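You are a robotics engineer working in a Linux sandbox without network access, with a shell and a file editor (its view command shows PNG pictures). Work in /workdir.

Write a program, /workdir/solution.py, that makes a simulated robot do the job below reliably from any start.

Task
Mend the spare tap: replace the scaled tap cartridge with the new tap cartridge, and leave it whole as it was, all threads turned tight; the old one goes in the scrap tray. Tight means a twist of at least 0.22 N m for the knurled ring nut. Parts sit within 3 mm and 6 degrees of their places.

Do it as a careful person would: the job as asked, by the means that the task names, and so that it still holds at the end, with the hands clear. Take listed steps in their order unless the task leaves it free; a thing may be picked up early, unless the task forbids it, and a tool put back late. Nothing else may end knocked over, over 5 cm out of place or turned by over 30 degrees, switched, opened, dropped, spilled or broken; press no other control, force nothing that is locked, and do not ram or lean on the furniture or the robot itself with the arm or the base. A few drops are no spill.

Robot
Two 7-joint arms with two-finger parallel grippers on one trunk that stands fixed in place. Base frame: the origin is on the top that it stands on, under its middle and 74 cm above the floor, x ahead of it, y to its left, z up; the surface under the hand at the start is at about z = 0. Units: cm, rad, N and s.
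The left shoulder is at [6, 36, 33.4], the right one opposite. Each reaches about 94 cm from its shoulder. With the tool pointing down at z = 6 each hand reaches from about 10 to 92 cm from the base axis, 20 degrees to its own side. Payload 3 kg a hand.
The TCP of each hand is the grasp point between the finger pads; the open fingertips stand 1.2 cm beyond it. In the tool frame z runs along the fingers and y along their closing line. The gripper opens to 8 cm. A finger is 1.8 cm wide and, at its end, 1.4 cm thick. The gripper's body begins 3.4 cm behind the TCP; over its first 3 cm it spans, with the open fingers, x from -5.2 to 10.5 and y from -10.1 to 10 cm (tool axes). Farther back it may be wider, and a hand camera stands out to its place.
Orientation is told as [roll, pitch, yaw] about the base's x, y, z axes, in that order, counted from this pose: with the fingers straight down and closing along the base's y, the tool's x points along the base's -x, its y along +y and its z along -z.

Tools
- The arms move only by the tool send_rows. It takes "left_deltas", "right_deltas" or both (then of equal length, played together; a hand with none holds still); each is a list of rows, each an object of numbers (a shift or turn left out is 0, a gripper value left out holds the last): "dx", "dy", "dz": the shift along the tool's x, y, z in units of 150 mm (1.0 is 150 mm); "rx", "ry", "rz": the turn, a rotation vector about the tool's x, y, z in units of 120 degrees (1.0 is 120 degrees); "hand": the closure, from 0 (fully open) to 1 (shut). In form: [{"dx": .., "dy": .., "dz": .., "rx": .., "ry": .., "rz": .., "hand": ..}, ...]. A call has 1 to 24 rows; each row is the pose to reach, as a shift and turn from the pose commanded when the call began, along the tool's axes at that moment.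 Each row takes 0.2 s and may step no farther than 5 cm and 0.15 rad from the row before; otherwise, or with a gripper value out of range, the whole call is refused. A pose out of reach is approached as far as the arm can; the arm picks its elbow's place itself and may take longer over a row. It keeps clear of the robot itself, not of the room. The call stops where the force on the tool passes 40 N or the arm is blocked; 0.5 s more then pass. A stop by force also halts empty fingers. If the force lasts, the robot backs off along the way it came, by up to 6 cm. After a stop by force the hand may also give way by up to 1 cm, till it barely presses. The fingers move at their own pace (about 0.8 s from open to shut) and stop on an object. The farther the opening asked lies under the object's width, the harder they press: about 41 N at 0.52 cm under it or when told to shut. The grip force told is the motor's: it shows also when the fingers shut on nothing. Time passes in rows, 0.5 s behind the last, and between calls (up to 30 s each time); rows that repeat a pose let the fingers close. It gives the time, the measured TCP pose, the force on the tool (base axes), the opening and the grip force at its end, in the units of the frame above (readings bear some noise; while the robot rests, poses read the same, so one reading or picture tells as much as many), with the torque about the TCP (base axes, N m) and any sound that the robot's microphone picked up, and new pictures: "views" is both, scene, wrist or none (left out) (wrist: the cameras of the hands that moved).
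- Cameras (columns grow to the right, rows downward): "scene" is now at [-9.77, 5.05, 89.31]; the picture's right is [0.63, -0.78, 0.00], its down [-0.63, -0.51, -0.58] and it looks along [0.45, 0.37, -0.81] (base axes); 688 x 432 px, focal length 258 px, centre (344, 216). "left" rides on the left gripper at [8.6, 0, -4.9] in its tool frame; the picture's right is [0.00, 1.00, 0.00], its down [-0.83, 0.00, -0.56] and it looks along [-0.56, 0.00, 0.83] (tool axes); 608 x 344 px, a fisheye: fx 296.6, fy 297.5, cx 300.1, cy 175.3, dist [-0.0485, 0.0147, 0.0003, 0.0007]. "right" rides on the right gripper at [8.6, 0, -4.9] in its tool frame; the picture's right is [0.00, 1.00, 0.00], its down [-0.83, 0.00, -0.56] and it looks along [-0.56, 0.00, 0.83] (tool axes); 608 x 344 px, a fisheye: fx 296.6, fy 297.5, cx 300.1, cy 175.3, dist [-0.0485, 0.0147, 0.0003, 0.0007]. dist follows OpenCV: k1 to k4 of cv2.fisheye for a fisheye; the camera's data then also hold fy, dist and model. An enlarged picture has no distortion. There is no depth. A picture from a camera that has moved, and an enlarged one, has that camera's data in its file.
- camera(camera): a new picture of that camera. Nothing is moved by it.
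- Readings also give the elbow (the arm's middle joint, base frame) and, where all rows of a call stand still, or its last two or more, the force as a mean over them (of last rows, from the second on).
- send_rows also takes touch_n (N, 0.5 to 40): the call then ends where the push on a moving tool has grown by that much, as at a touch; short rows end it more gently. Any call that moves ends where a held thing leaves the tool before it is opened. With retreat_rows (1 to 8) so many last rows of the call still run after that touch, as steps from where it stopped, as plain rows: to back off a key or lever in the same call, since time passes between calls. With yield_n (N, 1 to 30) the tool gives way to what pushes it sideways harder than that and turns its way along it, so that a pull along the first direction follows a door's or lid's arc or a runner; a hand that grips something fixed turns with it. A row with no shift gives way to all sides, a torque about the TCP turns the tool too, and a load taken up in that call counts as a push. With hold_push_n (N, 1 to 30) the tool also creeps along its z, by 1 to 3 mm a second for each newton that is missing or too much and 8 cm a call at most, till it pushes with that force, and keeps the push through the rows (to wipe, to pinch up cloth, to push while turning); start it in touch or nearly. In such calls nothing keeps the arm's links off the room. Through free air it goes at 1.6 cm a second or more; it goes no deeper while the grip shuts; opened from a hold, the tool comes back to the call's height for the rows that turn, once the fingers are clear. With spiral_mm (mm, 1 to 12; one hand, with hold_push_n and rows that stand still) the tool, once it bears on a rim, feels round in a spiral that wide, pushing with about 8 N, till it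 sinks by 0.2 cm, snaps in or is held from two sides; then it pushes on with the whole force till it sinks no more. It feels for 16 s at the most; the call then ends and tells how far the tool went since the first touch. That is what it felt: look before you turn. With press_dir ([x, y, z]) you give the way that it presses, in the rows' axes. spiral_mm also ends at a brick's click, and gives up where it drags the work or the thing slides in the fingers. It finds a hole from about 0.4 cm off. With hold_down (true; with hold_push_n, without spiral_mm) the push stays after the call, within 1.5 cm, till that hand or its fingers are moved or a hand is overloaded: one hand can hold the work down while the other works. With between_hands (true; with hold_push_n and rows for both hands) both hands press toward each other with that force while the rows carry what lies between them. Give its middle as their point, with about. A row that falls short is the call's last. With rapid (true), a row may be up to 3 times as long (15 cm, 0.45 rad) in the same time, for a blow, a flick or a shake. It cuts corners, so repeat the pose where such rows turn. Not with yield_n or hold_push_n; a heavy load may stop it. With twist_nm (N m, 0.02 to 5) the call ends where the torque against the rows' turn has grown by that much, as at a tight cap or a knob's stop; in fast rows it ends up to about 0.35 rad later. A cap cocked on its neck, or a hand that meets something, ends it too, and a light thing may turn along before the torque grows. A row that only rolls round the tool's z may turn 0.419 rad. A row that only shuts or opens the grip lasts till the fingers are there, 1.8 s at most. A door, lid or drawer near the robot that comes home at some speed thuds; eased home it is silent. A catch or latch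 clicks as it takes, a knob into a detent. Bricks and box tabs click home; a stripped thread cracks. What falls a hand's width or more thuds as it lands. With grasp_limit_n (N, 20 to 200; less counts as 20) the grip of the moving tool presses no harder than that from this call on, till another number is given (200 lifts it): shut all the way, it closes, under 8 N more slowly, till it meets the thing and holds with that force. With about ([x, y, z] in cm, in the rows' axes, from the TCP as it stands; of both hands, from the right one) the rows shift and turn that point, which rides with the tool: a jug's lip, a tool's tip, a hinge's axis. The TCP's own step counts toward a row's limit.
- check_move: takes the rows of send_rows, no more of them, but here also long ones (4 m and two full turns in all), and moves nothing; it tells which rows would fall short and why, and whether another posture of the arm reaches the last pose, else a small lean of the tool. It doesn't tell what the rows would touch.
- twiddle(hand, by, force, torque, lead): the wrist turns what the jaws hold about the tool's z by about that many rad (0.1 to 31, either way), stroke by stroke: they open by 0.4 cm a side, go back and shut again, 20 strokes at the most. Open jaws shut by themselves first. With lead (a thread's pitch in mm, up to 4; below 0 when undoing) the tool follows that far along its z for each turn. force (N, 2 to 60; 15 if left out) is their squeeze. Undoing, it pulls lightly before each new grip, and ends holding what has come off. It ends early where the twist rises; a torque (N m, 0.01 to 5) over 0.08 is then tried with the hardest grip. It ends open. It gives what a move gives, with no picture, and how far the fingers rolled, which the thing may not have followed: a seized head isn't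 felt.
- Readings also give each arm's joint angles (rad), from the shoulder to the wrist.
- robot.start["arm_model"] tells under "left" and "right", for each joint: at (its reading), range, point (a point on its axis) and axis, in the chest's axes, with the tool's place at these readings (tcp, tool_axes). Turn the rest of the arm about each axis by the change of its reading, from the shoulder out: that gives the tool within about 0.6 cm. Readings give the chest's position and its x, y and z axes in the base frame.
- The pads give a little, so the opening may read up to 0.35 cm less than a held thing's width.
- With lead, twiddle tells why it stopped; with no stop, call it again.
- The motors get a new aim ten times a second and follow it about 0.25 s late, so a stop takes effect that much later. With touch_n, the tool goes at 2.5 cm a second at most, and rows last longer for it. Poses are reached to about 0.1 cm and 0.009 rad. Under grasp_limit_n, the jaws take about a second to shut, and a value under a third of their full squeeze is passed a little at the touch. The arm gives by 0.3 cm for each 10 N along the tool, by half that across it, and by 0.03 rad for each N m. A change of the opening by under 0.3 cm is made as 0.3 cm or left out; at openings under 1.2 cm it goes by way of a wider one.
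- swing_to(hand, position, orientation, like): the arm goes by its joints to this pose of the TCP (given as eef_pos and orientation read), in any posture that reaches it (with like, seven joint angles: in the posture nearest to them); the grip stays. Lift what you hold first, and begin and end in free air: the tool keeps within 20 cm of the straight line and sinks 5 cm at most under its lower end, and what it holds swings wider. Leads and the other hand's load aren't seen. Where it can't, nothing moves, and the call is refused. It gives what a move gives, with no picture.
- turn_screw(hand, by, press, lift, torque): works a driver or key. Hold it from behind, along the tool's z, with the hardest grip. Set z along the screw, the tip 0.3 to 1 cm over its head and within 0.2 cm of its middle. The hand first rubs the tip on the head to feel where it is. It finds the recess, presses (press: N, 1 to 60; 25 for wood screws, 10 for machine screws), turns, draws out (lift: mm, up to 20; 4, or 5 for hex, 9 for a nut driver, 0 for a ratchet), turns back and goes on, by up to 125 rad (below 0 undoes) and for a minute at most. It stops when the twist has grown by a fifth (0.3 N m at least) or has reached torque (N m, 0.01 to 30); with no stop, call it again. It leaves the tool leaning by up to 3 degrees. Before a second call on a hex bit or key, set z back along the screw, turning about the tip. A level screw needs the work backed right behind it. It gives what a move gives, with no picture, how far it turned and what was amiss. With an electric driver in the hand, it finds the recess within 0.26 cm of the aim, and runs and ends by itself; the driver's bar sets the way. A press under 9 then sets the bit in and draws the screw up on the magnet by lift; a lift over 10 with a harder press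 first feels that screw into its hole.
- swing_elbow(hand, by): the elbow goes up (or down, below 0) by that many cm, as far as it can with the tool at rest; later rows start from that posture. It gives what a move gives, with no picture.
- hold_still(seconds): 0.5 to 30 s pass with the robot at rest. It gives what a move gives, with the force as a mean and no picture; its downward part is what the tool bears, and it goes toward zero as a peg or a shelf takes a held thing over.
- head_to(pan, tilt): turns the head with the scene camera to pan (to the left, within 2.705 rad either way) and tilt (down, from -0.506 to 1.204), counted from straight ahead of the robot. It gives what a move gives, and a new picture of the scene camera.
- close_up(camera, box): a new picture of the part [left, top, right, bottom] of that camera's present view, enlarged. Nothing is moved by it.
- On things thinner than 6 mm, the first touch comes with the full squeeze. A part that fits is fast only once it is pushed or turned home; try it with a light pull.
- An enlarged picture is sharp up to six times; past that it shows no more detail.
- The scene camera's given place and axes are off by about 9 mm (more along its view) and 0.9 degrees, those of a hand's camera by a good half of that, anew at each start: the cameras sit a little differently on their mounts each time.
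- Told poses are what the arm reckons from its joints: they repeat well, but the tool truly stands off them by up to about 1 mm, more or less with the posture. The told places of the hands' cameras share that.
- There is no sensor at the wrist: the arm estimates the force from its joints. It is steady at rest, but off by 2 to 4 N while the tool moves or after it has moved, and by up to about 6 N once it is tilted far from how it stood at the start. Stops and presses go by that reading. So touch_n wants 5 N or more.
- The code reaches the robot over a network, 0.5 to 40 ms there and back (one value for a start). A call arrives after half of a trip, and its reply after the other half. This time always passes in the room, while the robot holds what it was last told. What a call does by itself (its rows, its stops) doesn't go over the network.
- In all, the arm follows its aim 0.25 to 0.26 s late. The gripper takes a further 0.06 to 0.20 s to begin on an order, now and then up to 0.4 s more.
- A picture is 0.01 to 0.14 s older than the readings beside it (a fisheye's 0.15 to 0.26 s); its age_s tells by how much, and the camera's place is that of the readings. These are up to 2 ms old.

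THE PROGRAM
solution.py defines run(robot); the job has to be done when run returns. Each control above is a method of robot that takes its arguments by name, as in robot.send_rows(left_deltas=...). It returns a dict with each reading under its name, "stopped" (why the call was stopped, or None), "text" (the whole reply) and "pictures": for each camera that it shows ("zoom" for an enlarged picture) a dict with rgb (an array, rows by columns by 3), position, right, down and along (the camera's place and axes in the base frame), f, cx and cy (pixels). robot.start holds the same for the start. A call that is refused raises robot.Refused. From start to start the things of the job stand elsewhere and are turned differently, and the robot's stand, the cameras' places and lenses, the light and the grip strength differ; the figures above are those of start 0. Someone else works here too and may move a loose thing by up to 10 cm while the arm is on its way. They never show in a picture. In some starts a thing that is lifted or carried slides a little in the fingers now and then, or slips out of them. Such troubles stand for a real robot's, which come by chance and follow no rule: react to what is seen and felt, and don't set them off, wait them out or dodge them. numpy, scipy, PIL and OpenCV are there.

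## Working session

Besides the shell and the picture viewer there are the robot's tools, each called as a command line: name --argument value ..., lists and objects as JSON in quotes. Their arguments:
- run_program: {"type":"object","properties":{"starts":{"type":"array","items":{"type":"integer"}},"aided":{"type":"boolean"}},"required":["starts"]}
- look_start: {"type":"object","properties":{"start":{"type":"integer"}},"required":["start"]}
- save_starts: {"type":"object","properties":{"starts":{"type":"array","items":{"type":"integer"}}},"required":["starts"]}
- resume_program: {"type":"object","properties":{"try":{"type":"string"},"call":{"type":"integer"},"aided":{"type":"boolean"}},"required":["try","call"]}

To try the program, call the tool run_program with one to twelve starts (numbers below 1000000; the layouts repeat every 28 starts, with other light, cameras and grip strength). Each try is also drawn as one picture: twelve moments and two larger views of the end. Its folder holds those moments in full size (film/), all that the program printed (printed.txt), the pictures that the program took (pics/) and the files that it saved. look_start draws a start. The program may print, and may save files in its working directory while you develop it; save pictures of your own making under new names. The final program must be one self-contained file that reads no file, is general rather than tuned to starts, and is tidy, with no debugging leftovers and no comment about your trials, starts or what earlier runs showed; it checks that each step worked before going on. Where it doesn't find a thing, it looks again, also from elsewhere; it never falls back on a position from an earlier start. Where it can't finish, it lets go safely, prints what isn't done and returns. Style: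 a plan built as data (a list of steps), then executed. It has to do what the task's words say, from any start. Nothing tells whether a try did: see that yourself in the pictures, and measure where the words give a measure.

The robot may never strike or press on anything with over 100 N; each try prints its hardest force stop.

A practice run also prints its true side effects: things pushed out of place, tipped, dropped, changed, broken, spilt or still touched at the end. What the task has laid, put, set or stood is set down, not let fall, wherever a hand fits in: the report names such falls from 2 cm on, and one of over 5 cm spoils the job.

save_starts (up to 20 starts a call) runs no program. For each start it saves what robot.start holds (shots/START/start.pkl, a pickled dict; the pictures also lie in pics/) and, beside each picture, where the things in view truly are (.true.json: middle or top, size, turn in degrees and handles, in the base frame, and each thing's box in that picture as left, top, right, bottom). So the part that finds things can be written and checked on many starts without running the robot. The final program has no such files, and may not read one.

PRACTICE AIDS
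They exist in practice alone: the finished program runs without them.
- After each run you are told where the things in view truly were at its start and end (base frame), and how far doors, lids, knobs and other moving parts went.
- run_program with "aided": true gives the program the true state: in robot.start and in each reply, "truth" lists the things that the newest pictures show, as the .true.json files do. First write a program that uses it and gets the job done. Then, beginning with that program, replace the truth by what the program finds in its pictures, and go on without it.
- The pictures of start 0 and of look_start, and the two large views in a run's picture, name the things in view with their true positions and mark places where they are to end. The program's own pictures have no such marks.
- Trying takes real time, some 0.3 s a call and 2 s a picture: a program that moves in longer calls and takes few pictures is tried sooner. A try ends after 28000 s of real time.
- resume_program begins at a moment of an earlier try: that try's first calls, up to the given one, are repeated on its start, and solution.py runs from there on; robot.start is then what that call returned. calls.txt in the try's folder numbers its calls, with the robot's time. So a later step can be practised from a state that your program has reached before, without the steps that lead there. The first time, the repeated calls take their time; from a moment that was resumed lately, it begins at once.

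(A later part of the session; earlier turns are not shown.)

```bash
cd /workdir; wc -l src/*; cat src/g_job*
```

```text
  115 src/a_base.py
  255 src/b_hand.py
  279 src/c_view.py
   81 src/d_room.py
  142 src/e_parts.py
  193 src/f_find.py
  887 src/g_job.py
 1952 total


# ---------------------------------------------------------------- what is known of the table

class Room:
    def __init__(self, hands):
        self.tap = self.tray = self.plan = self.bare = None
        self.mounted = [OLD, NUT, DOME, HANDLE]
        self.loose = {}                                 # the poses of the parts that are about on the table
        self.last = {}                                  # where each part was for certain: a search begins there
        self.misses = []                                # (part, pose) where a part was not found after all
        self.spots = []                                 # (part, point) where a part has been set aside
        self.snags = []                                 # hand poses at which the present part was not got
        self.clutter = []                               # what else stands about
        feet = [(pose((*hand.shoulder, 0)), 9.0) for hand in hands] + [(pose((-5, 0, 0)), 6.5)]     # arms, head's post
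        self.robot = [Block(foot, (0, 0), radius - thinner, top) for foot, radius in feet
                      for thinner, top in ((0, 7.0), (2.3, 30.0))]
        self.girth = [Block(foot, (0, 0), radius + 1, 34.0) for foot, radius in feet]   # where arms often refuse to go

    def places(self):
        return {**{part: self.tap @ part.seat for part in self.mounted}, **self.loose}

    def solids(self, without=None):
        """The (shape, pose) of all that may hide a part."""
        return ([(shape, self.tap) for shape in (BODY, BASE, SPOUT)]
                + [(part.shape, frame) for part, frame in self.places().items() if part is not without])

    def stack(self):
        """The top of the tap, as it stands now."""
        return Group([(BODY, np.eye(4))] + [(part.shape, part.seat) for part in self.mounted], [(SPOUT, self.tap)])

    def obstacles(self, without=None, tray=True):
        tap = [Block(self.tap, BASE_HALF, 0, 2.1), Block(self.tap, (1.1, 6.8), 0, 0.9),
               Block(self.tap, (0, 0), 2.4, 11.2), Heap(carry(self.tap, SPOUT.creases[0]), 0.25)]
        parts = [Heap(carry(frame, part.points), 0.25) for part, frame in self.places().items() if part is not without]
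        if tray and self.tray is not None:
            parts += [Block(self.tray @ pose((*side * axis * TRAY_HALF, 0)), (1 - axis) * TRAY_HALF, 0.3, 2.3)
                      for axis in np.eye(2) for side in (1, -1)]
        return tap + self.robot + self.clutter + parts

    def in_tray(self, points, margin=0.0):
        return self.tray is not None and Block(self.tray, TRAY_HALF, 0, 0).beside(points) < -margin

    def miss(self, part):
        self.misses.append((part, self.loose.pop(part)))

    def missed(self, part, frame):
        return sum(other is part and apart(place, frame) < 1.5 for other, place in self.misses)

    @contextmanager
    def trying(self, goal):
        """Remember a hand's pose as a snag if it is not reached, or gives no grip."""
        try:
            yield
        except Setback:
            self.snags.append(goal)
            raise

    def snagged(self, goal):
        return sum(apart(goal, snag) < 2.5 and np.trace(goal[:3, :3].T @ snag[:3, :3]) > 2.75 for snag in self.snags)

    def renew_tray(self, views):
        floor = carry(self.tray, grid(*[span(half + 1, 1) for half in TRAY_HALF], [TRAY_FLOOR]))
        shown = np.max([sample(view.clear, view.project(floor)) for view in views], 0).mean()
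        tray = find_tray(views, place_of(self.tray), 12) if shown > 0.9 else None
        if tray is not None:
            self.tray = tray

    def scrapped(self, part):
        return part in self.loose and self.in_tray(carry(self.loose[part], part.middle), 1.5)

    def ground(self, points):
        """The height of what a part would rest on."""
        return np.where(Block(self.tap, BASE_HALF, 0, 0).beside(points) < 0, 2.0, TRAY_FLOOR * self.in_tray(points))

    def chart(self, triples, doubtful=None):
        """Note where the table is bare, and what else stands about; a doubtful part counts as clutter."""
        self.plan = plan = Plan(place_of(self.tap), 36, 0.5)
        self.clutter = []
        busy = [plan.of(view, blur(np.abs(view.detail), 1.5)) + 1 - plan.of(view, view.clear)
                for triple in triples for view in triple]
        bare = (np.min(busy, 0) < 0.018) & np.logical_not(self.in_tray(plan.points))
        self.bare = cv2.distanceTransform(np.uint8(bare), cv2.DIST_L2, 5) * plan.cell
        points = np.concatenate([relief(triple) for triple in triples])
        points = points[np.min([thing.beside(points) for thing in self.obstacles(doubtful)], 0) > 2.0]
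        footed = sample(self.bare, (points - plan.points[0, 0])[:, 1::-1] / plan.cell) < 2.5
        footed &= points[:, 2] < 13
        if footed.any():        # what floats over the bare table, far from all else, is a false match
            for _ in range(3):
                footed = cKDTree(points[footed]).query(points)[0] < 4
            self.clutter = [Heap(points[footed], 0.5)]

    def way(self, hand, *goals):
        """The lowest way through goals that keeps the hand and its load clear of everything."""
        obstacles, points, way = self.obstacles(), hand.points(), []
        for start, goal in zip((hand.aim, *goals), goals):
            low, high = sorted((place_of(start)[2], place_of(goal)[2]))
            for level in np.arange(low, max(high, 44) + 1.5, 1.5):
                up, over = (raised(end, max(level - place_of(end)[2], 0)) for end in (start, goal))
                poses = [up] + hand.route([over], 2.0, 0.2, start=up)
                if all(clearance(obstacles, carry(frame, points)) > 1.8 for frame in poses):
                    break
            way += [frame for frame, end in ((up, start), (over, goal)) if level > place_of(end)[2]] + [goal]
        return way


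# ---------------------------------------------------------------- getting about

class Mover:
    REST = {'left': pose((30, 66, 50)), 'right': pose((50, -10, 42), 0.4)}
    OPEN = {'left': (38, 42, 26), 'right': (36, 6, 26)}         # where a hand can turn without meeting the other arm
    UPRIGHT = (0, 0, 0, 2.0, 0, 1.3, 0)                         # the usual posture of an arm
    TUCKED = (0.42, -0.97, -0.78, 2.12, -0.63, 1.78, -0.3)      # the left arm, with its shoulder out of the way

    def __init__(self, robot):
        self.link = Link(robot)
        self.hands = self.right, self.left = Hand(self.link, 'right'), Hand(self.link, 'left')
        self.room = Room(self.hands)
        self.setbacks = 0                               # in the present step
        self.dice = np.random.default_rng(0)

    def other(self, hand):
        return self.left if hand is self.right else self.right

    def ranked(self, options):
        """Options (cost, ...) with the cheapest first; after a setback the order is shaken, to try something else."""
        return sorted(options, key=lambda option: option[0] + self.dice.normal(0, 0.25 * min(self.setbacks, 5)))

    def find_way(self, hand, goal, *further):
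        """A way to a goal that the arm can follow, and go on from through further poses; or None."""
        if hand.suits(goal, *further):
            for goals in ([goal], [pose(self.OPEN[hand.side], yaw_of(goal)), goal]):
                way = self.room.way(hand, *goals)
                if hand.reaches(*way, *further):
                    return way
        return None

    def travel(self, hand, goal):
        hand.raise_elbow()
        way = None if hand.folded else self.find_way(hand, goal)
        if way is None:
            hand.rise_to(36)
            hand.play(hand.route([pose((*self.OPEN[hand.side][:2], 36), yaw_of(hand.aim))]))
            hand.swing(self.REST[hand.side], self.UPRIGHT)
            way = self.find_way(hand, goal)
        if way is None:
            raise Setback(f'the {hand.side} hand finds no way')
        hand.move(*way)

    def withdraw(self, hand):
        rest = self.REST[hand.side]
        if apart(hand.aim, rest) > 1:
            self.travel(hand, rest)
            if hand is self.left:
                hand.swing(rest, self.TUCKED)

    def vantages(self, hand, point, distance):
        """Move the hand's camera to one place after another from which it sees a point, past what the hand holds."""
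        taken, sightline = [], np.array([0.55, 0, 0.85]) if hand.part else UP
        while True:
            obstacles, options = self.room.obstacles(), []
            for yaw, pitch in grid(ALL_ROUND, (0.0, 0.3)):
                goal = pose(point, yaw) @ pitched(pitch)
                goal = goal @ pose(-carry(hand.camera, distance * sightline))
                fresh = all(abs(wrap(yaw - other)) > 1.2 for other in taken)
                if fresh and hand.suits(goal) and clearance(obstacles, carry(goal, hand.points())) > 2:
                    sight = np.linspace(point, place_of(goal @ hand.camera), 16)[3:]
                    hidden = max(1.5 - clearance(obstacles, sight), 0)
                    cramped = 15 * max(0.42 - hand.arm_at(goal).stretch, 0)
                    options.append((0.3 * hand.turn_to(goal) + abs(pitch - 0.2) + hidden + cramped, goal))
            goal = next((goal for _, goal in self.ranked(options)[:10] if self.find_way(hand, goal)), None)
            if goal is None:
                return
            self.travel(hand, goal)
            taken.append(yaw_of(goal))
            yield goal


# ---------------------------------------------------------------- looking

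class Looker(Mover):
    def survey(self):
        """Find the tap, the tray, the new cartridge and all that is in the way."""
        room, hand = self.room, self.right
        for each in self.hands:
            each.open()
            each.rise_to(43)
        self.left.swing(self.REST['left'], self.TUCKED)
        triples = [self.overview(24, 7, 0, 0.3)]
        for station in ((24, 27, 0, 0.3), (33, 20, 0.5, 0.5), (20, 18, 0, 0.1)):
            triples.append(self.overview(*station))
            if self.find_tap(triples[-2][:2] + triples[-1]):
                break
        else:
            raise Setback('the tap was not found')
        self.calibrate_on_dots()
        triples.append(self.overview(32, 44, 4.1, 0.55))
        views = [view for triple in triples for view in triple]
        for view in views:
            view.frame = view.told @ hand.mount
        room.tray = find_tray(views, place_of(room.tap), 35)
        guesses = guess_part(views[::2], room, NEW, place_of(room.tap), 36, NEW.rests[:1])
        score, room.loose[NEW] = max((fit_part(views[::2], NEW, guess, RESTING, room.solids(NEW)) for guess in guesses),
                                     key=score_of, default=(0, room.tap))
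        doubtful = score < 1.3 * SEEN
        room.last[NEW] = place_of(room.tap if doubtful else room.loose[NEW])
        room.chart(triples, NEW if doubtful else None)
        if room.tray is None:
            self.search_tray(hand, place_of(room.tap), 35)
        if doubtful:
            self.inspect(NEW)
            room.chart(triples)

    def overview(self, x, y, yaw, pitch):
        """Three views from high up, a few cm apart."""
        hand, views = self.right, []
        for dx, dy in ((0, -6.5), (5, -3), (0, 0)):
            eye = pose((x + dx, y + dy, 46), yaw) @ pitched(pitch)
            hand.raise_elbow()
            hand.move(eye @ pose(-place_of(hand.camera)))
            views.append(hand.view())
        return views[::-1]

    def find_tap(self, views):
        plan = Plan((36, 22, 0), 28, 0.5)
        column = Shape([(0, 2), (2.35, 2), (2.35, 13), (1.9, 13.4)] + [(radius, 13.4 + z) for radius, z in HUB])
        for _, foot in plan.peaks(scan(views, column, np.eye(4), plan, 0.3), 3, 5):
            top = foot + carry(HANDLE.seat, DOTS.mean(0))
            dots = find_dots(self.right.zoom(top, 6), top, 3)
            if dots is not None:
                self.room.tap = pose_from_dots(*dots) @ inv(HANDLE.seat)
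                return True
        return False

    def calibrate_on_dots(self):
        """Learn how the right camera sits, from the handle's dots seen from several sides."""
        room, hand = self.room, self.right
        dots = carry(room.tap @ HANDLE.seat, DOTS)
        top, views, sightings = dots.mean(0), [], []
        for aside, height, yaw in ((0, 12, 0), (-3, 5, 0), (0, 6, PI / 2), (-3, 5, PI), (0, 12, PI),
                                   (0, 8, 2.4), (-3, 12, PI / 2), (0, 8, 0.8), (0, 8, -0.5)):
            hand.move(pose(top + [0, aside, height], yaw))
            views.append(hand.zoom(top, 0.7 * height))
            seen = find_dots(views[-1], top, 3)
            if seen is not None:
                sightings.append((views[-1], views[-1].project(seen)))
            if len(sightings) == 5:
                break
        hand.mount, dots, misfit = solve_mount(sightings, dots)
        if len(sightings) < 4 or misfit > 0.05:
            raise Setback("the handle's dots were not seen well from all sides")
        hand.calibrated = True
        for view in views:
            view.frame = view.told @ hand.mount
        room.tap = pose_from_dots(*dots) @ inv(HANDLE.seat)
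        whole = Group([(BASE, np.eye(4)), (BODY, np.eye(4)), (DOME.shape, DOME.seat)],
                      [(SPOUT, room.tap), (HANDLE.shape, room.tap @ HANDLE.seat)])
        room.tap = refine(views, whole, room.tap, (0.3, 0.3, 0, 0, 0, 0.05))[0]
        hand.move(pose(top + 13 * UP, yaw_of(hand.aim)))

    def calibrate_on_tap(self, hand):
        """Learn how a camera sits, from its view of the tap, whose place is known."""
        room = self.room
        whole = Group(room.stack().members + [(BASE, np.eye(4))], [(SPOUT, room.tap)])
        for _ in self.vantages(hand, carry(room.tap, 9 * UP), 23):
            view = hand.zoom(carry(room.tap, 9 * UP), 9)
            plan = Plan(place_of(room.tap), 2, 0.2)
            foot = plan.points.reshape(-1, 3)[scan([view], whole, pose(yaw=yaw_of(room.tap)), plan, 0.2).argmax()]
            seen, score = refine([view], whole, pose(foot, yaw_of(room.tap)), (0.6, 0.6, 0.9, 0.009, 0.009, 0.009),
                                 view.frame, reach=0.45)
            if score > SEEN:
                hand.mount, hand.calibrated = inv(view.told) @ room.tap @ inv(seen) @ view.frame, True
                return
        raise Setback(f'the {hand.side} camera did not find the tap')

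    def engage(self, hand):
        """Give the table to one hand."""
        self.withdraw(self.other(hand))
        if not hand.calibrated:
            self.calibrate_on_tap(hand)

    def sight_tap(self, hand):
        """Renew the tap's axis from where the hand is."""
        room = self.room
        view = hand.zoom(carry(room.tap, 13 * UP), 3.8)
        frame, score = refine([view], room.stack(), room.tap, (0.15, 0.15, 0, 0, 0, 0), reach=0.15)
< truncated lines 295-583 >
...d_points(gap))
            spare = min(clearance(self.room.girth, body), 0)
            for cost, shift in slides:
                passing = np.concatenate([body + share * shift for share in (0.25, 0.5, 0.75, 1)])
                if (hand.suits(pose(shift) @ first) and clearance(self.room.girth, passing) > spare - 0.1
                        and clearance(obstacles, passing) > 0.2):
                    yield 0.5 * strain + cost, hand, gap, first, pose(shift) @ first
                    break

    def drag_free(self, part):
        """Draw a part that no hand can grip a little way over the table, under a fingertip."""
        room, ways = self.room, sorted(self.drags(part), key=cost_of)[:50]
        for _, hand, gap, first, last in sorted(ways, key=lambda way: way[1] is not ways[0][1]):
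            self.engage(hand)
            if self.find_way(hand, raised(first, 6), first, last, raised(last, 8)):
                self.travel(hand, raised(first, 6))
                hand.open(gap)
                room.last[part] = place_of(room.loose.pop(part))
                push = {'hold_push_n': 6} if hand.feel(raised(first, -0.8), 6, 0.3) else {'touch_n': 10}
                hand.play(hand.route([last @ inv(first) @ hand.aim], 0.4), **push)
                hand.move(raised(hand.aim, 8), step=2.0)
                hand.open()
                return

    def choose_spot(self, hand, places, obstacles, serves=lambda spot: True):
        """The held part's pose at the best of some places (cost, point) where it can be put down, or None."""
        part, points, checks = hand.part, hand.points(2.0), 0
        rest = part.put_down(inv(hand.load), hand.width)[1]
        places = self.ranked(places)
        for _, place in places[:60] + places[60:700:3]:
            options = []
            for yaw in ALL_ROUND:
                spot = pose(place - carry(pose(yaw=yaw) @ rest, part.middle) * [1, 1, 0], yaw) @ rest
                goal = spot @ inv(hand.load)
                if hand.suits(goal):
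                    foot = min(thing.beside(carry(spot, part.points)).min() for thing in obstacles)
                    space = min(clearance(obstacles, swept(goal, points)), foot)
                    strain = 0.25 * hand.turn_to(goal) + 3 * max(0.8 - hand.wrist_room(goal), 0)
                    if space > 0.7:
                        options.append((strain - space - 0.2 * min(foot, 6), spot, goal))
            for _, spot, goal in islice((option for option in self.ranked(options) if serves(option[1])), 2):
                if self.find_way(hand, raised(goal, 4), goal, near(goal), hover(goal)):
                    return spot
                checks += 1
            if checks > 40:
                break
        return None

    def table_spot(self, hand, taker, foreseen=()):
        """A pose for the held part on the bare table, from which the taker can get a better grasp of it."""
        room, part = self.room, hand.part
        obstacles = [*room.obstacles(), *foreseen]
        cells, bare = room.plan.points[::3, ::3].reshape(-1, 3), room.bare[::3, ::3].ravel()
        free = np.min([thing.beside(cells) for thing in obstacles], 0)
        handy = (bare > 1.5) & (free > part.radius + 1) & (cells[:, 0] > 10) & (cells[:, 0] < room.tap[0, 3] + 12)
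        cells, bare = cells[handy], bare[handy]
        free = np.min([thing.beside(cells) - (5 if thing.top > 5 else 0) for thing in obstacles], 0)
        stretch = np.array([[each.arm_at(pose(cell)).stretch for each in (hand, taker)] for cell in cells])
        awkward = 40 * np.maximum(np.abs(stretch - 0.68) - 0.2, 0).max(1)
        aside = 0.4 * np.maximum(np.abs(cells[:, 0] - (room.tap[0, 3] + 20) / 2) - (room.tap[0, 3] - 12) / 2, 0)
        cramped = 0.25 * np.maximum(28 - norm(cells[:, :2] - self.left.shoulder, axis=1), 0)
        tried = 3 * sum(norm(cells - spot, axis=1) < 6 for other, spot in room.spots if other is part)
        costs = (0.1 * norm(cells - place_of(room.tap), axis=1) + awkward + aside + cramped + tried
                 - 0.8 * np.minimum(free, 6) - 1.5 * np.minimum(bare, 3.2))
        use, rest = part.put_down(inv(hand.load), hand.width)
        better = self.grasps(taker, part, UP if use == STAND else rest[2, :3], use - 1)

        def serves(spot):
            frame = pose(place_of(spot) * [1, 1, 0], yaw_of(spot)) if use == STAND else spot
            return any(self.leeway(taker, frame @ each.frame, each.grip.width, obstacles) > 0.6 for each in better)

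        places = list(zip(costs, cells))
        spot = self.choose_spot(hand, places, obstacles, serves)
        if spot is None:
            spot = self.choose_spot(hand, places, obstacles)
        if spot is None:
            raise Setback(f'there is no room for the {part.name}')
        return spot

    def set_down(self, hand, spot):
        """Lower the held part until it meets the table, let go, and see where it is."""
        room, part = self.room, hand.part
        self.sight_load(hand)
        goal, upright = spot @ inv(hand.load), tilt_of(spot) < 1
        hand.feel(raised(goal, 0.6), 8, 1.0)
        for _ in range(2):
            touched = hand.feel(raised(goal, -0.9 * upright), 6, 0.12)
            over = place_of(hand.pose)[2] - place_of(goal)[2]
            if over < 0.3:
                break
        if upright and not touched or over > 0.6:
            raise Setback(f'the {part.name} did not come to rest')
        room.last[part] = place = place_of(hand.pose @ hand.load)
        if upright:
            room.loose[part] = pose((*place[:2], room.ground(place)), yaw_of(spot))
        hand.open(hand.gap + 2.0)
        hand.move(near(hand.aim), hover(hand.aim), step=2.0)
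        if upright:
            self.locate(hand, part)
        else:
            self.search(part)

    def set_aside(self, hand, taker, foreseen=()):
        self.sight_load(hand)
        spot = self.table_spot(hand, taker, foreseen)
        self.room.spots.append((hand.part, place_of(spot) * [1, 1, 0]))
        self.travel(hand, raised(spot @ inv(hand.load), 4))
        self.set_down(hand, spot)

    def let_go(self, hand):
        """Lower whatever the hand holds, however it lies in the fingers; onto the bare table if there is a way."""
        part = hand.part
        with suppress(Setback):
            self.travel(hand, raised(self.table_spot(hand, self.right) @ inv(hand.load), 5))
        hand.feel(raised(hand.aim, 1.0 - place_of(hand.aim)[2]), 6, 0.2)
        self.room.last[part] = place_of(hand.pose)
        hand.open(hand.gap + 2.0)
        hand.move(raised(hand.aim, 10), step=2.0)


# ---------------------------------------------------------------- the job

class Job(Handler):
    def take_off(self, part):
        self.hold(self.right, part, (MOUNT, STAND))
        scrapped = Block(self.room.tray, (0, 0), 3.0, 8.8)
        self.set_aside(self.right, self.right, foreseen=[scrapped])

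    def scrap(self, part):
        room = self.room
        for hand in self.hands:
            if self.setbacks > 2 and room.scrapped(part):
                return
            self.hold(hand, part, (MOUNT, LAY, STAND, SHIFT))
            self.sight_load(hand)
            spot = self.reach_tray(hand)
            if spot is not None:
                self.set_down(hand, spot)
                if room.scrapped(part):
                    return
        raise Setback(f'the {part.name} is not in the tray')

    def reach_tray(self, hand):
        """Carry the held part to a spot over the tray, wherever that now is. None if the hand cannot get there."""
        room, confirmed = self.room, False
        for _ in range(4):
            before = room.tray
            places = [(np.hypot(x, 2 * y), carry(before, (x, y, TRAY_FLOOR)))
                      for x, y in grid(span(3.4, 1.7), span(1.7, 1.7))]
            spot = self.choose_spot(hand, places, room.obstacles())
            if spot is None:
                return None
            self.travel(hand, raised(spot @ inv(hand.load), 4))
            tray = find_tray([hand.view()], place_of(before), 12)
            if confirmed or tray is not None and apart(tray, before) < 0.8:
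                return spot
            self.search_tray(hand, place_of(before), 14)
            confirmed = apart(room.tray, before) < 0.8
        raise Setback('the tray does not stay in one place')

    def mount(self, part):
        room, hand = self.room, self.right
        self.hold(hand, part)
        self.sight_load(hand)
        seat = raised(part.seat, THREAD if part is NUT else 0)
        if not part.keyed:
            wrist = hand.stroke[0] if part is NUT else np.clip(hand.wrist, -2.5, 1)
            seat = seat @ pose(yaw=hand.sense * (wrist - hand.wrist_at(room.tap @ seat @ inv(hand.load))))
        entry = part.seat[2, 3] + part.entry - seat[2, 3]
        self.travel(hand, raised(room.tap @ seat @ inv(hand.load), entry + 2.0))
        self.sight_load(hand)
        self.sight_tap(hand)
        goal = room.tap @ seat @ inv(hand.load)
        hand.move(raised(goal, entry + 0.4), step=1.0)
        hand.settle(raised(goal, entry + 0.4))
        self.link.heard = ''
        self.insert(hand, room.tap @ seat)
        if part is DOME:
            self.snap_home(hand)
        if part is NUT:
            self.screw_home(hand)
        else:
            room.mounted.append(part)
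        hand.open(hand.width + 2.0)
        hand.move(raised(hand.aim, 7.0), step=2.0)
        self.check_seat(hand, part)

    def insert(self, hand, seat):
        """Lower a part into its place; where it catches, feel round for the way in."""
        goal, slack = seat @ inv(hand.load), 0.3 if hand.part is NUT else 0.7
        for _ in range(3):
            hand.feel(raised(goal, -0.4), 6, 0.25)
            if hand.pose[2, 3] - goal[2, 3] > 0.3:
                hand.press(8, spiral_mm=3)
            if hand.pose[2, 3] - goal[2, 3] < slack:
                return
            self.sight_load(hand)
            goal[:3, 3] = *place_of(hand.pose)[:2], place_of(seat @ inv(hand.load))[2]
        raise Setback(f'the {hand.part.name} does not go into its place')

    def snap_home(self, hand):
        for force, options in ((22, {}), (30, {}), (30, {'spiral_mm': 1.5})):
            hand.press(force, **options)
            if 'snap' in self.link.heard:
                return
        raise Setback(f'the {hand.part.name} does not snap on')

    def screw_home(self, hand):
        """Start the nut under a light push, run it down, and tighten it."""
        low, high = hand.stroke
        turned = high - hand.wrist
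        hand.roll(-turned, step=0.3, hold_push_n=6)
        self.room.mounted.append(NUT)
        for _ in range(9):
            rise = max(THREAD - PITCH * turned / (2 * PI), 0)
            self.regrip_nut(hand, low, 27)
            stiff = hand.roll(low - high, -min(PITCH * (high - low) / (2 * PI), rise), twist_nm=0.35)['stopped']
            turned += hand.wrist - low
            if (stiff and turned > 15 or turned > 22) and self.tighten(hand) > TIGHT:
                return
        raise Setback('the ring nut does not come tight')

    def tighten(self, hand):
        """Turn on in small steps, in which the pads slip over a tight nut's knurl. Gives the twist that it bore."""
        self.regrip_nut(hand, -2.0, 32)
        twists, gaps = [hand.read('wrist_torque')[2]], []
        for _ in range(10):
            hand.roll(-0.08)
            twists.append(hand.read('wrist_torque')[2])
            gaps.append(hand.gap)
        hand.open(hand.width + 2.0)
        idle = (twists[0] + hand.read('wrist_torque')[2]) / 2
        return np.sort(twists)[-3:].mean() - idle if np.ptp(gaps) > 0.05 else 0.0

    def check_seat(self, hand, part):
        """See that a part sits level and at its height on the tap."""
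        room = self.room
        seat = room.tap @ part.seat
        view = hand.zoom(carry(seat, UP * (part.height - 1.5)), 4.0)
        freedom = (0.02, 0.02, 0.3, 0.03, 0.03, 0.05 * part.keyed)
        frame, score = refine([view], part.among(room.solids(part)), seat, freedom)
        off = inv(seat) @ frame
        if score < SEEN or norm(place_of(off)) > 0.28 or tilt_of(off) > 0.08 or abs(yaw_of(off)) > 0.08:
            raise Setback(f'the {part.name} is not on its seat')

    def clear_away(self):
        for hand in self.hands:
            self.withdraw(hand)

    def come_free(self, misheld):
        """After a setback: back off, and take note of a part that fell or has to be put down."""
        for hand in sorted(self.hands, key=lambda each: each.part is not None):
            self.link.call('hold_still', seconds=1.0)
            hand.aim = hand.pose
            if hand.part and hand.gap < 0.25:
                self.room.last[hand.part] = place_of(hand.pose)
                hand.part = None
            if hand.part is None:
                hand.open(min(max(hand.gap, hand.width + 1.4), 8))
            else:
                hand.hitches += 1
                misheld, hand.width = misheld or hand.hitches > 1 or not hand.grips(), hand.gap
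            if place_of(hand.aim)[2] < 24 or tilt_of(hand.aim) > 0.6:
                hand.play(hand.route([near(hand.aim), hover(hand.aim)], 1.0), touch_n=25)
            if hand.part and misheld:
                self.let_go(hand)

    def attempt(self, step):
        trouble = None
        for self.setbacks in range(14):
            try:
                if trouble:
                    self.come_free(isinstance(trouble, Misheld))
                return step.action(self, *step.parts)
            except Setback as setback:
                print(f'{step.title}: {setback}')
                trouble = setback
        raise Failure('it went wrong too often')

    def give_up(self):
        """Leave nothing in the fingers, and the hands clear."""
        for action in (lambda: self.come_free(True), self.clear_away):
            with suppress(Setback, Failure):
                if self.room.bare is not None:
                    action()


Step = namedtuple('Step', 'title action parts', defaults=[()])

PLAN = [
    Step('look the table over', Job.survey),
    Step('take the handle off', Job.take_off, [HANDLE]),
    Step('take the dome cover off', Job.take_off, [DOME]),
    Step('unscrew the ring nut', Job.take_off, [NUT]),
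    Step('put the scaled cartridge in the scrap tray', Job.scrap, [OLD]),
    Step('put the new cartridge in', Job.mount, [NEW]),
    Step('screw the ring nut on tight', Job.mount, [NUT]),
    Step('press the dome cover on', Job.mount, [DOME]),
    Step('put the handle on', Job.mount, [HANDLE]),
    Step('take the hands away', Job.clear_away),
]


def run(robot):
    job = Job(robot)
    for number, step in enumerate(PLAN):
        try:
            job.attempt(step)
        except Failure as failure:
            job.give_up()
            print(f'Stopped: {failure}. Not done: ' + '; '.join(rest.title for rest in PLAN[number:]))
            return
    print('The tap is mended.')
```

```bash
cd /workdir; cat src/f_find*
```

```text
# ---------------------------------------------------------------- finding things

SEEN = 0.19         # the least score of a fit that is believed


class Plan:
    """A square level patch, sampled in cells: what a picture shows there."""

    def __init__(self, centre, reach, cell):
        self.centre, self.ticks = np.array(centre, float), span(reach, cell)
        self.cell = self.ticks[1] - self.ticks[0]
        self.points = (grid(self.ticks, self.ticks, [0]) + centre).reshape(len(self.ticks), -1, 3)

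    def of(self, view, image):
        return sample(image, view.project(self.points))

    def peaks(self, values, spacing, count):
        """The highest local maxima, as (value, point)."""
        top = np.argwhere((values >= cv2.dilate(values, disc(spacing / self.cell))) & (values > 0))
        top = sorted(map(tuple, top), key=lambda cell: -values[cell])[:count]
        return [(values[cell], self.points[cell]) for cell in top]


def find_dots(view, centre, reach):
    """Where the handle's red and blue dot lie on a level patch, or None."""
    plan = Plan(centre, reach, 0.03)
    red, green, blue = np.moveaxis(plan.of(view, view.shade), 2, 0)
    ring = disc(15) - np.pad(disc(12), 3)
    spots = []
    for tint in (red - green, blue - red):
        tint = blur(tint, 1.0)
        spots.append([])
        for strength, point in plan.peaks(blur(tint, 2.0) - cv2.dilate(tint, ring) - 0.05, 0.4, 8):
            off = norm(plan.points - point, axis=2)
            edge = (np.median(tint[off < 0.13]) + np.median(tint[(off > 0.35) & (off < 0.45)])) / 2
            spots[-1].append((strength, plan.points[(off < 0.4) & (tint > edge)].mean(0)))
    pairs = [(a * b, one, other) for a, one in spots[0] for b, other in spots[1] if abs(norm(one - other) - 1) < 0.2]
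    best = max(pairs, key=score_of, default=(0,))
    return np.array(best[1:]) if best[0] > 0.02 else None


def pose_from_dots(red, blue):
    x, y, _ = blue - red
    return pose((red + blue) / 2 - [0, 0, DOTS[0, 2]], np.arctan2(-x, y))


def solve_mount(sightings, points):
    """The camera's offset from its told place, from level points seen in several views.

    sightings: (view, pixels of the points); points: a first guess, with the right heights.
    Gives the offset, the points and the misfit in cm.
    """
    def unpack(values):
        return nudge(values[:6]), np.c_[values[6:].reshape(-1, 2), points[:, 2]]

    def misses(values):
        mount, places = unpack(values)
        errors = [values[:6] / [0.6, 0.6, 0.9, 0.009, 0.009, 0.009]]
        for view, pixels in sightings:
            view.frame = view.told @ mount
            errors.append((view.project(places) - pixels).ravel() / view.scale_at(places[0]) / 0.012)
        return np.concatenate(errors)

    best = least_squares(misses, np.r_[np.zeros(6), points[:, :2].ravel()]).x
    return (*unpack(best), 0.012 * np.sqrt(np.mean(misses(best)[6:] ** 2)))


def relief(views):
    """Points on whatever stands on the table, from the agreement of the first view with two close to it."""
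    first = views[0]
    ahead = first.frame[:3, 2]
    plan, wide = (Plan(first.eye - ahead * first.eye[2] / ahead[2], reach, 0.25) for reach in (38, 48))
    layers = [np.dstack([wide.of(view, view.detail), wide.of(view, view.clear)]) for view in views]
    heights, scores = np.arange(-1.2, 24, 0.4), []
    for height in heights:
        cuts = []
        for view, layer in zip(views, layers):
            shrink, grow = 1 - height / first.eye[2], view.eye[2] / (view.eye[2] - height)
            origin = view.eye + (first.eye + (plan.points[0, 0] - first.eye) * shrink - view.eye) * grow
            row, column, _ = (origin - wide.points[0, 0]) / wide.cell
            warp = np.array([[shrink * grow, 0, column], [0, shrink * grow, row]])
            cuts.append(cv2.warpAffine(layer, warp, plan.points.shape[:2], flags=cv2.WARP_INVERSE_MAP + 1))
        power = [blur(cut[..., 0] ** 2, 3) + 1e-4 for cut in cuts]
        scores.append(np.min([blur(cuts[i][..., 0] * cuts[i - 1][..., 0], 3) / np.sqrt(power[i] * power[i - 1])
                              * cuts[i][..., 1] for i in range(len(cuts))], 0))
    scores = np.array(scores)
    height, best = heights[scores.argmax(0)].astype(np.float32), scores.max(0)
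    rival = np.where(np.abs(heights[:, None, None] - height) > 2.1, scores, 0).max(0)
    sure = (best > 0.75) & (best > rival + 0.06) & (height > 1.3) & (np.abs(cuts[0][..., 0]) > 0.025)
    sure &= np.abs(cv2.medianBlur(height, 5) - height) < 0.7
    points = first.eye + (plan.points[sure] - first.eye) * (1 - height[sure, None] / first.eye[2])
    close, around = (cKDTree(points).query_ball_point(points, radius, return_length=True) for radius in (1, 3))
    return points[(close > 8) & (around > 4 * points[:, 2])]


def scan(views, shape, turn, plan, width):
    """For each cell of a plan, how well the views show a shape that is turned so and shifted there."""
    places = plan.points.reshape(-1, 3)
    scores = np.zeros(len(places))
    for view in views:
        tiles = np.round((places - plan.centre) @ [1, 1j, 0] / (0.3 * norm(view.eye - plan.centre)))
        for tile in np.unique(tiles):
            here = places[tiles == tile]
            frame = pose(here.mean(0)) @ turn
            points, tangents = shape.outline(view, frame, 70)
            if len(points):
                field = view.edges(max(round(width * view.scale_at(place_of(frame))), 1))
                pixels = view.project(carry(turn, points) + here[:, None])
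                agree = response(field, pixels, trace(view, frame, points, tangents)[1])
                scores[tiles == tile] += agree.sum(1) / (len(points) + 10)
    return (scores / len(views)).reshape(plan.points.shape[:2])


def find_tray(views, centre, reach):
    """The pose of the red tray, or None."""
    plan = Plan(centre * [1, 1, 0] + [0, 0, 1.4], reach + 9, 0.25)
    votes = [plan.of(view, (view.red - 0.4) * view.clear) for view in views]
    votes = np.sum(votes, 0) / np.maximum(np.sum([plan.of(view, view.clear) for view in views], 0), 1)
    window, best = Plan((0, 0, 0), 10, 0.25).points, (0.2, None)
    for yaw in np.arange(0, PI, 0.05):
        beside = Block(pose(yaw=yaw), TRAY_HALF, 0, 0).beside(window)
        kernel = np.float32(beside < 0) - np.float32((beside >= 0) & (beside < 1.2))
        for score, point in plan.peaks(cv2.filter2D(votes, -1, kernel / np.sum(beside < 0)), 5, 1):
            best = max(best, (score, pose(point * [1, 1, 0], yaw)), key=score_of)
    return best[1]


def find_turn(views, part, frame):
    """A part's pose with that turn about its axis at which its key or lever shows best."""
    marks = Group([(Shape(boxes=[(at, half) for at, _, half in part.shape.boxes]), np.eye(4))], [(part.round, frame)])

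    def evidence(turned):
        total = 0
        for view in views:
            field = view.edges(max(round(0.1 * view.scale_at(place_of(frame))), 1))
            total += np.sum(response(field, *trace(view, turned, *marks.outline(view, turned))) - 0.12)
        return total

    turns = [frame @ pose(yaw=yaw) for yaw in np.arange(0, 2 * PI, 0.09)]
    return max((turned for turned in turns if not part.sunk(turned)), key=evidence, default=frame)


def colour_match(views, part, points):
    """From 0.1 to 1: how well the colour round the points is that of the part."""
    found = []
    for view in views:
        scale = view.scale_at(points.reshape(-1, 3).mean(0))
        if part.tint is None:
            match = (0.9 - cv2.blur(view.red, (int(3 * scale),) * 2)) / 0.4
        else:
            tint = blur(part.tint(view.tints), max(0.1 * scale, 1))
            match = (cv2.dilate(tint, np.ones((int(3 * scale),) * 2, np.uint8)) - 0.25) / 0.45
        found.append(sample(match, view.project(points)))
    return np.clip(np.sort(found, 0)[len(found) // 2:].mean(0), 0.1, 1)


def fit_part(views, part, guess, freedom, screens):
    """A part's pose from a rough guess, whose turn about the part's axis may be wrong, as (score, pose)."""
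    def fit(shape, start):
        group = Group([(shape, np.eye(4))], screens)
        frame, score = refine(views, group, start, freedom, pose(carry(start, part.middle)))
        return min(score, 1.5 * np.mean([weakest_side(view, group, frame) for view in views])), frame

    views = [view for view in views if view.shows(view.project(carry(guess, part.points))).mean() > 0.7]
    if not views:
        return 0.0, guess
    fits = [fit(part.shape, guess)]
    if part.keyed:
        score, frame = fit(part.round, guess)
        if score > 0.1:
            fits.append(fit(part.shape, find_turn(views, part, frame)))
    score, frame = max((each for each in fits if not part.sunk(each[1])), key=score_of, default=(0, guess))
    red = np.mean([sample(view.red, view.project(carry(frame, part.points))) for view in views])
    return score * (red < 0.35) * colour_match(views, part, carry(frame, [part.middle]))[0] ** 0.5, frame


def guess_part(views, room, part, centre, reach, rests):
    """Rough poses at which a part may rest near a point, the likeliest first."""
    cell = np.clip(reach / 15, 0.15, 0.3)
    plan = Plan(centre * [1, 1, 0], reach, cell)
    plan.points[..., 2] = room.ground(plan.points)
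    middles = plan.points + 1.5 * UP
    known = [thing for thing in room.obstacles(part, tray=False) if part is not NEW or thing not in room.clutter]
    vacant = np.min([thing.distance(middles) for thing in known], 0) > 0.9
    weight = colour_match(views, part, middles) * vacant
    guesses = [(score, pose(place) @ rest) for rest in rests for score, place
               in plan.peaks(scan(views, part.round, rest, plan, 0.6 * cell) * weight, min(reach / 5, 2), 4)]
    return [frame for _, frame in sorted(guesses, key=score_of, reverse=True)]


def best_fit(fits):
    """The pose with the best score, or None if that is too poor to be believed."""
    return max([(SEEN, None), *fits], key=score_of)[1]
```

```bash
cd /workdir; ls runs | tail -5; ls runs/044* | head -30; d=$(ls -d runs/044*/*139* 2>/dev/null || ls -d runs/*139*); echo $d; cat $d/printed.txt | cut -c1-220 | head -80
```

```text
044_start146
044_start159
044_start160
044_start161
044_start162
runs/044_start139:
calls.txt
film
film.png
pics
printed.txt
solution.py

runs/044_start140:
calls.txt
film
film.png
pics
printed.txt
solution.py

runs/044_start141:
calls.txt
film
film.png
pics
printed.txt
solution.py

runs/044_start142:
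calls.txt
film
film.png
pics
printed.txt
runs/044_start139
unscrew the ring nut: the ring nut left the fingers
unscrew the ring nut: the right hand was held up: stopped in row 15 (right hand): the arm was blocked (forearm on something outside); the commanded pose is now the measured one
unscrew the ring nut: the right hand was held up: stopped in row 10 (right hand): the arm was blocked (forearm on something outside); the commanded pose is now the measured one
unscrew the ring nut: the right hand was held up: stopped in row 2 (right hand): the arm was blocked (forearm on something outside); the commanded pose is now the measured one
unscrew the ring nut: the right hand was held up: stopped in row 2 (right hand): the arm was blocked; the commanded pose is now the measured one
unscrew the ring nut: the right hand was held up: stopped in row 2 (right hand): the arm was blocked (forearm on something outside); the commanded pose is now the measured one
unscrew the ring nut: the right hand was held up: stopped in row 2 (right hand): the arm was blocked (forearm on something outside); the commanded pose is now the measured one
unscrew the ring nut: the right hand was held up: stopped in row 17 (right hand): the arm was blocked (forearm on something outside); the commanded pose is now the measured one
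unscrew the ring nut: the right hand was held up: stopped in row 9 (right hand): the force on the tool passed its limit at 57 N (the readings are from after the stop); the commanded pose is now the measured one
unscrew the ring nut: the right hand finds no way
unscrew the ring nut: the right hand finds no way
unscrew the ring nut: the right hand was held up: stopped in row 6 (right hand): the arm was blocked (forearm on something outside); the commanded pose is now the measured one
unscrew the ring nut: the right hand finds no way
unscrew the ring nut: the right hand was held up: stopped in row 14 (right hand): the arm was blocked (forearm on something outside); the commanded pose is now the measured one
Stopped: it went wrong too often. Not done: unscrew the ring nut; put the scaled cartridge in the scrap tray; put the new cartridge in; screw the ring nut on tight; press the dome cover on; put the handle on; take the ha
```

```bash
cd /workdir; sed -n 290,590p src/g_job.py
```

```text
    def sight_part(self, hand, part):
        """The pose of a loose part, seen from where the hand is; None if it is no longer near its place."""
        room, known = self.room, self.room.loose[part]
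        middle = carry(known, part.middle)
        views, solids = [hand.zoom(middle, 6.5 if part.keyed else 4.5)], room.solids(part)
        rest = pose(-middle * [1, 1, 0] - room.ground(middle) * UP) @ known
        guesses = [known] + guess_part(views, room, part, middle, 2.5, [rest])
        if not part.keyed:      # a ring looks much the same from either end
            guesses += [guess @ pose(2 * part.middle) @ pitched(PI) for guess in guesses[:2]]
        return best_fit(fit_part(views, part, guess, RESTING, solids) for guess in guesses)

    def locate(self, hand, part):
        """Renew a loose part's pose, by a search if need be."""
        room, frame = self.room, self.sight_part(hand, part)
        if frame is None:
            room.miss(part)
            self.search(part)
        else:
            room.loose[part] = frame

    def inspect(self, part):
        """Look at a loose part from close by."""
        for hand in self.hands:
            self.engage(hand)
            for _ in self.vantages(hand, carry(self.room.loose[part], part.middle), 21):
                return self.locate(hand, part)

    def search(self, part):
        """Look for a lost part from several sides, near its last place at first and then farther off."""
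        room = self.room
        for shift in ((0, 0), (-14, 0), (0, -18), (0, 18), (-14, -18), (-14, 18), (14, 0), (-14, -36), (4, -36)):
            centre, views = room.last[part] * [1, 1, 0] + [*shift, 4], []
            for hand in self.hands:
                if len(views) < 2 and hand.arm_at(pose(centre)).stretch < 1.15:
                    self.engage(hand)
                    views += [hand.zoom(centre, 17) for _ in islice(self.vantages(hand, centre, 31), 3 - len(views))]
            frame = self.find_fallen(views, part, centre) if views else None
            if frame is not None:
                room.loose[part] = frame
                return
        raise Failure(f'the {part.name} was not found')

    def find_fallen(self, views, part, centre):
        """A part may stand, lie, be upside down, or have dropped onto the tap."""
        room = self.room
        room.renew_tray(views)
        for view in views:
            view.discount(room.solids())
        guesses = guess_part(views, room, part, centre, 13, part.rests)[:10]
        guesses += [raised(room.tap, height) for height in np.arange(part.seat[2, 3], TAP_TOP + 0.4, 0.7)]
        fits = [fit_part(views, part, guess, FALLEN, room.solids(part)) for guess in guesses]
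        frame = best_fit((score - 0.06 * room.missed(part, frame), frame) for score, frame in fits)
        if frame is not None and tilt_of(frame) < 0.12 and abs(frame[2, 3] - room.ground(place_of(frame))) < 0.35:
            frame = pose((*place_of(frame)[:2], room.ground(place_of(frame))), yaw_of(frame))
        return frame

    def search_tray(self, hand, centre, reach):
        views = [hand.view() for _ in islice(self.vantages(hand, centre * [1, 1, 0], 34), 3)]
        tray = find_tray(views, centre, reach) if views else None
        if tray is None:
            raise Setback('the scrap tray was not found')
        self.room.tray = tray

    def sight_load(self, hand):
        """Renew the pose of a part in the fingers, where it may have slid. If it does not show, look higher up."""
        part = hand.part
        for rise in (0, 8):
            if rise:
                hand.move(raised(hand.aim, rise), step=1.0, touch_n=20)
            frame, view = hand.pose, hand.zoom(carry(hand.pose @ hand.load, UP * part.height / 2), 4.2)
            view.screens = view.screens[:1]
            slid = [pose(by * frame[2, :3] * [-1, 0, -1]) for by in (0, 0.4, 0.8, 1.2, 1.6, -0.4)]
            askew = [pose((x, 0, z), lean=(0, pitch))
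                     for x, z, pitch in grid(span(0.6, 0.6), (0, -0.6, -1.2), span(0.25, 0.25))]
            for changes in (slid, askew):
                seen = best_fit(refine([view], part.shape, frame @ change @ hand.gripped, HELD, frame)[::-1]
                                for change in changes)
                if seen is not None:
                    hand.load = inv(frame) @ seen
                    return
        raise Misheld(f'the {part.name} does not sit in the fingers as it should')


# ---------------------------------------------------------------- picking up and setting down

class Handler(Looker):
    def leeway(self, hand, goal, width, obstacles):
        """The room that an open hand has at a pose and on its way in; 0 where it cannot be."""
        points = hand_points(width + 1.6)
        if carry(goal, points)[:, 2].min() < 0.2 + self.room.ground(place_of(goal)) or not hand.suits(goal):
            return 0.0
        return clearance(obstacles, swept(goal, points))

    def grasps(self, hand, part, up, use):
        """A part's grasps of one use; those for mounting must also suit the hand over the tap."""
        seat = self.room.tap @ part.seat
        return [grasp for grasp in part.grasps(up, use)
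                if use != MOUNT or not part.keyed or hand.wrist_room(seat @ grasp.frame) > 0.55]

    def choose_grasp(self, hand, part, use):
        """The best grasp of one use within the hand's reach, or None. Where there may be one, the hand is engaged."""
        room, options = self.room, []
        frame = room.places()[part]
        obstacles = room.robot + room.clutter if part in room.mounted else room.obstacles(part)
        for grasp in self.grasps(hand, part, frame[2, :3], use):
            goal = frame @ grasp.frame
            space = self.leeway(hand, goal, grasp.grip.width, obstacles)
            if space > 0.2 and (part in room.mounted or room.snagged(goal) < 2):
                sight = np.linspace(carry(frame, part.middle), place_of(near(goal) @ hand.camera), 12)[3:]
                doubt = max(1.2 - clearance(obstacles, sight), 0) + room.snagged(goal)
                options.append((grasp.cost + 0.15 * hand.turn_to(goal) - min(space, 2) + 2 * doubt, grasp))
        for _, grasp in self.ranked(options)[:60]:
            self.engage(hand)
            goal = frame @ grasp.frame
            if self.find_way(hand, hover(goal), near(goal), goal, raised(goal, 5)):
                return grasp
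        return None

    def approach(self, hand, part, use):
        """Hover over a part, following it if it is moved. Gives the grasp, or None if this hand has none."""
        room = self.room
        for _ in range(4):
            grasp, frame = self.choose_grasp(hand, part, use), room.places()[part]
            if grasp is None:
                return None
            with room.trying(frame @ grasp.frame):
                self.travel(hand, hover(frame @ grasp.frame))
            there = hand.aim
            if part in room.mounted:
                self.sight_tap(hand)
            else:
                self.locate(hand, part)
            change = inv(frame) @ room.places()[part]
            if hand.aim is there and norm(place_of(change)) < 0.5 and tilt_of(change) < 0.15:
                if grasp.grip.yaws is None:
                    return grasp._replace(frame=pose(yaw=-yaw_of(change)) @ grasp.frame)
                if abs(yaw_of(change)) < 0.15:
                    return grasp
        raise Setback(f'the {part.name} does not stay in one place')

    def grip(self, hand, part, grasp):
        """Go down from the hover, with a last look on the way, and shut the fingers. Gives the part's pose."""
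        room = self.room
        frame = room.places()[part]
        goal = raised(frame @ grasp.frame, THREAD if part is NUT and part in room.mounted else 0)
        hand.width = grasp.grip.width
        hand.open(hand.width + 1.6)
        hand.settle(hover(goal))
        hand.move(near(goal), step=1.0, touch_n=9)
        if part in room.loose:
            seen = self.sight_part(hand, part)
            if seen is None or norm(place_of(seen) - place_of(frame)) > 1.0:
                raise Setback(f'the {part.name} has been moved')
            shift = pose(place_of(seen) - place_of(frame))
            frame, goal = shift @ frame, shift @ goal
        hand.settle(near(goal))
        hand.move(goal, step=0.4, touch_n=9)
        hand.shut()
        if not hand.grips():
            if part in room.loose:
                room.miss(part)
            raise Setback(f'the fingers missed the {part.name}')
        return frame

    def pick(self, hand, part, use):
        """Grip a part and lift it. False if this hand has no grasp of that use for it."""
        room = self.room
        grasp = self.approach(hand, part, use)
        if grasp is None:
            return False
        with room.trying(room.places()[part] @ grasp.frame):
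            frame = self.grip(hand, part, grasp)
        room.snags.clear()
        if part in room.mounted:
            self.lift_off(hand, part)
        else:
            del room.loose[part]
            hand.holds(part, inv(hand.pose) @ frame)
            hand.move(raised(hand.aim, 2.0), step=1.0, touch_n=20)
        hand.raise_elbow()
        return True

    def lift_off(self, hand, part):
        """Draw a gripped part off the tap."""
        room = self.room
        rise = self.unscrew(hand) if part is NUT else 0.0
        hand.holds(part, pose(-UP * part.grips[0].height, yaw_of(inv(hand.aim) @ room.tap @ part.seat)))
        if hand.feel(raised(hand.aim, 0.8), 32, 0.2):
            hand.part = None
            raise Setback(f'the {part.name} does not come off')
        room.mounted.remove(part)
        hand.move(raised(hand.aim, part.entry - rise), step=1.0, touch_n=20)

    def regrip_nut(self, hand, wrist, force):
        """Open, turn the wrist back to this angle and take the nut again, square on the tap's axis."""
        hand.open(hand.width + 1.4)
        hand.roll(hand.sense * (wrist - hand.wrist))
        hand.settle(pose(carry(self.room.tap @ NUT.seat, UP * (NUT.grips[0].height + THREAD)), yaw_of(hand.aim)))
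        hand.shut(force)
        if not hand.grips():
            raise Setback('the fingers missed the ring nut')

    def unscrew(self, hand):
        """Turn the nut until a light pull lifts it; gives how high it then is over its seat."""
        low, high = hand.stroke
        rise = 0.0
        for _ in range(9):
            self.regrip_nut(hand, high, 200)
            start = hand.aim
            if rise > THREAD - 0.01:
                if not hand.feel(raised(start, 0.7), 12, 0.15):
                    return rise + 0.7
                hand.move(start)
            gain = min(PITCH * (high - low) / (2 * PI), THREAD - rise)
            if hand.roll(high - low, gain)['short']:
                raise Setback('the ring nut does not turn')
            rise += gain
        raise Setback('the ring nut does not come off')

    def hold(self, hand, part, uses=(MOUNT,)):
        """Get a part into one hand, in a grasp of these uses. One that is ill placed is first put down better."""
        wanted = [(hand, use) for use in uses]
        helpers = self.hands[::-1] if self.setbacks % 3 == 2 else self.hands        # the left gets its turn too
        others = [(each, use) for use in USES[1:] for each in helpers if (each, use) not in wanted]
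        for _ in range(7):
            holder = next((each for each in self.hands if each.part is part), None)
            if holder is None:
                holder, use = self.take(part, wanted + others)
                if (holder, use) in wanted:
                    return
            self.set_aside(holder, hand)
        raise Setback(f'the {part.name} could not be taken squarely')

    def take(self, part, choices):
        """Pick a part up by the first choice (hand, use) that has a grasp for it; gives that choice."""
        room = self.room
        for remedy in (self.inspect, self.drag_free, self.inspect, self.drag_free, None):
            if part not in room.places():
                self.search(part)
            for hand, use in choices[:1] if part in room.mounted else choices:
                if self.pick(hand, part, use):
                    return hand, use
            if remedy and part in room.loose:
                remedy(part)
        raise Setback(f'no hand can get at the {part.name}')

    def presses(self, part, obstacles):
        """Ways (cost, hand, gap, pose) to rest the shut fingertips, or one of the open ones, on a loose part."""
        frame = self.room.loose[part]
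        points = carry(frame, part.points)
        for _ in range(4000):
            along, yaw, pitch, roll = self.dice.uniform([0.2, -PI, -0.7, -0.1], [1, PI, SLANT, 0.5])
            side, top = self.dice.integers(-1, 2), carry(frame, along * part.middle)
            top[2] = points[norm((points - top)[:, :2], axis=1) < 1.6, 2].max() + 0.9 * abs(np.sin(pitch))
            first = pose(top, yaw) @ pose(lean=(side * roll, pitch)) @ pose((0, 4.7 * side, 1.2))
            hands = [hand for hand in self.hands if hand.suits(first)]
            body = carry(raised(first, -0.4), hand_points(8 * abs(side)))
            space = min(clearance(obstacles, body), body[:, 2].min()) if hands and body[:, 2].min() > 0.5 else 0
            if space > 0.2:
                cost = 0.7 * tilt_of(first) + 0.5 * abs(side) - min(space, 2, 1 + clearance(self.room.girth, body))
                yield from ((cost, hand, 8 * abs(side), first) for hand in hands)

    def slides(self, part, obstacles):
        """Straight shifts (cost, shift) of a loose part over the table: cheap if they end where it is easy to grip."""
        frame, roomy = self.room.loose[part], obstacles + self.room.girth
        points, middle = carry(frame, part.points), carry(frame, part.middle)
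        points = points[points[:, 2] > self.room.ground(middle) + 0.5]
        snug = min(clearance(obstacles, points), 0.3)
        grasps = [(frame @ grasp.frame, grasp.grip.width) for use in USES for grasp in part.grasps(frame[2, :3], use)]
        grasps = [(goal, width) for goal, width in grasps if carry(goal, hand_points(width + 1.6))[:, 2].min() > 0.2]
        for heading in ALL_ROUND:
            for length in (1.5, 3, 4.5, 6, 7.5):
                shift = pose(yaw=heading)[:3, 0] * length
                if clearance(obstacles, points + shift) < snug:
                    break
                ease = sum(self.leeway(hand, pose(shift) @ goal, width, roomy) > 0.4
                           for hand in self.hands for goal, width in grasps[::len(grasps) // 20 + 1])
                free = min(thing.beside(middle + shift) for thing in roomy if thing.top > 5)
                yield -np.sqrt(ease) - 0.3 * min(free, 12) - 0.2 * length, shift

    def drags(self, part):
        """Ways (cost, hand, gap, its first pose, its last) to draw a loose part to where it is easier to grip."""
        obstacles = self.room.obstacles(part)
        slides = sorted(self.slides(part, obstacles), key=cost_of)
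        for strain, hand, gap, first in sorted(self.presses(part, obstacles), key=cost_of)[:100]:
            body = carry(raised(first, -0.4), hand_points(gap))
            spare = min(clearance(self.room.girth, body), 0)
            for cost, shift in slides:
                passing = np.concatenate([body + share * shift for share in (0.25, 0.5, 0.75, 1)])
                if (hand.suits(pose(shift) @ first) and clearance(self.room.girth, passing) > spare - 0.1
                        and clearance(obstacles, passing) > 0.2):
                    yield 0.5 * strain + cost, hand, gap, first, pose(shift) @ first
                    break

    def drag_free(self, part):
        """Draw a part that no hand can grip a little way over the table, under a fingertip."""
        room, ways = self.room, sorted(self.drags(part), key=cost_of)[:50]
        for _, hand, gap, first, last in sorted(ways, key=lambda way: way[1] is not ways[0][1]):
            self.engage(hand)
            if self.find_way(hand, raised(first, 6), first, last, raised(last, 8)):
                self.travel(hand, raised(first, 6))
```

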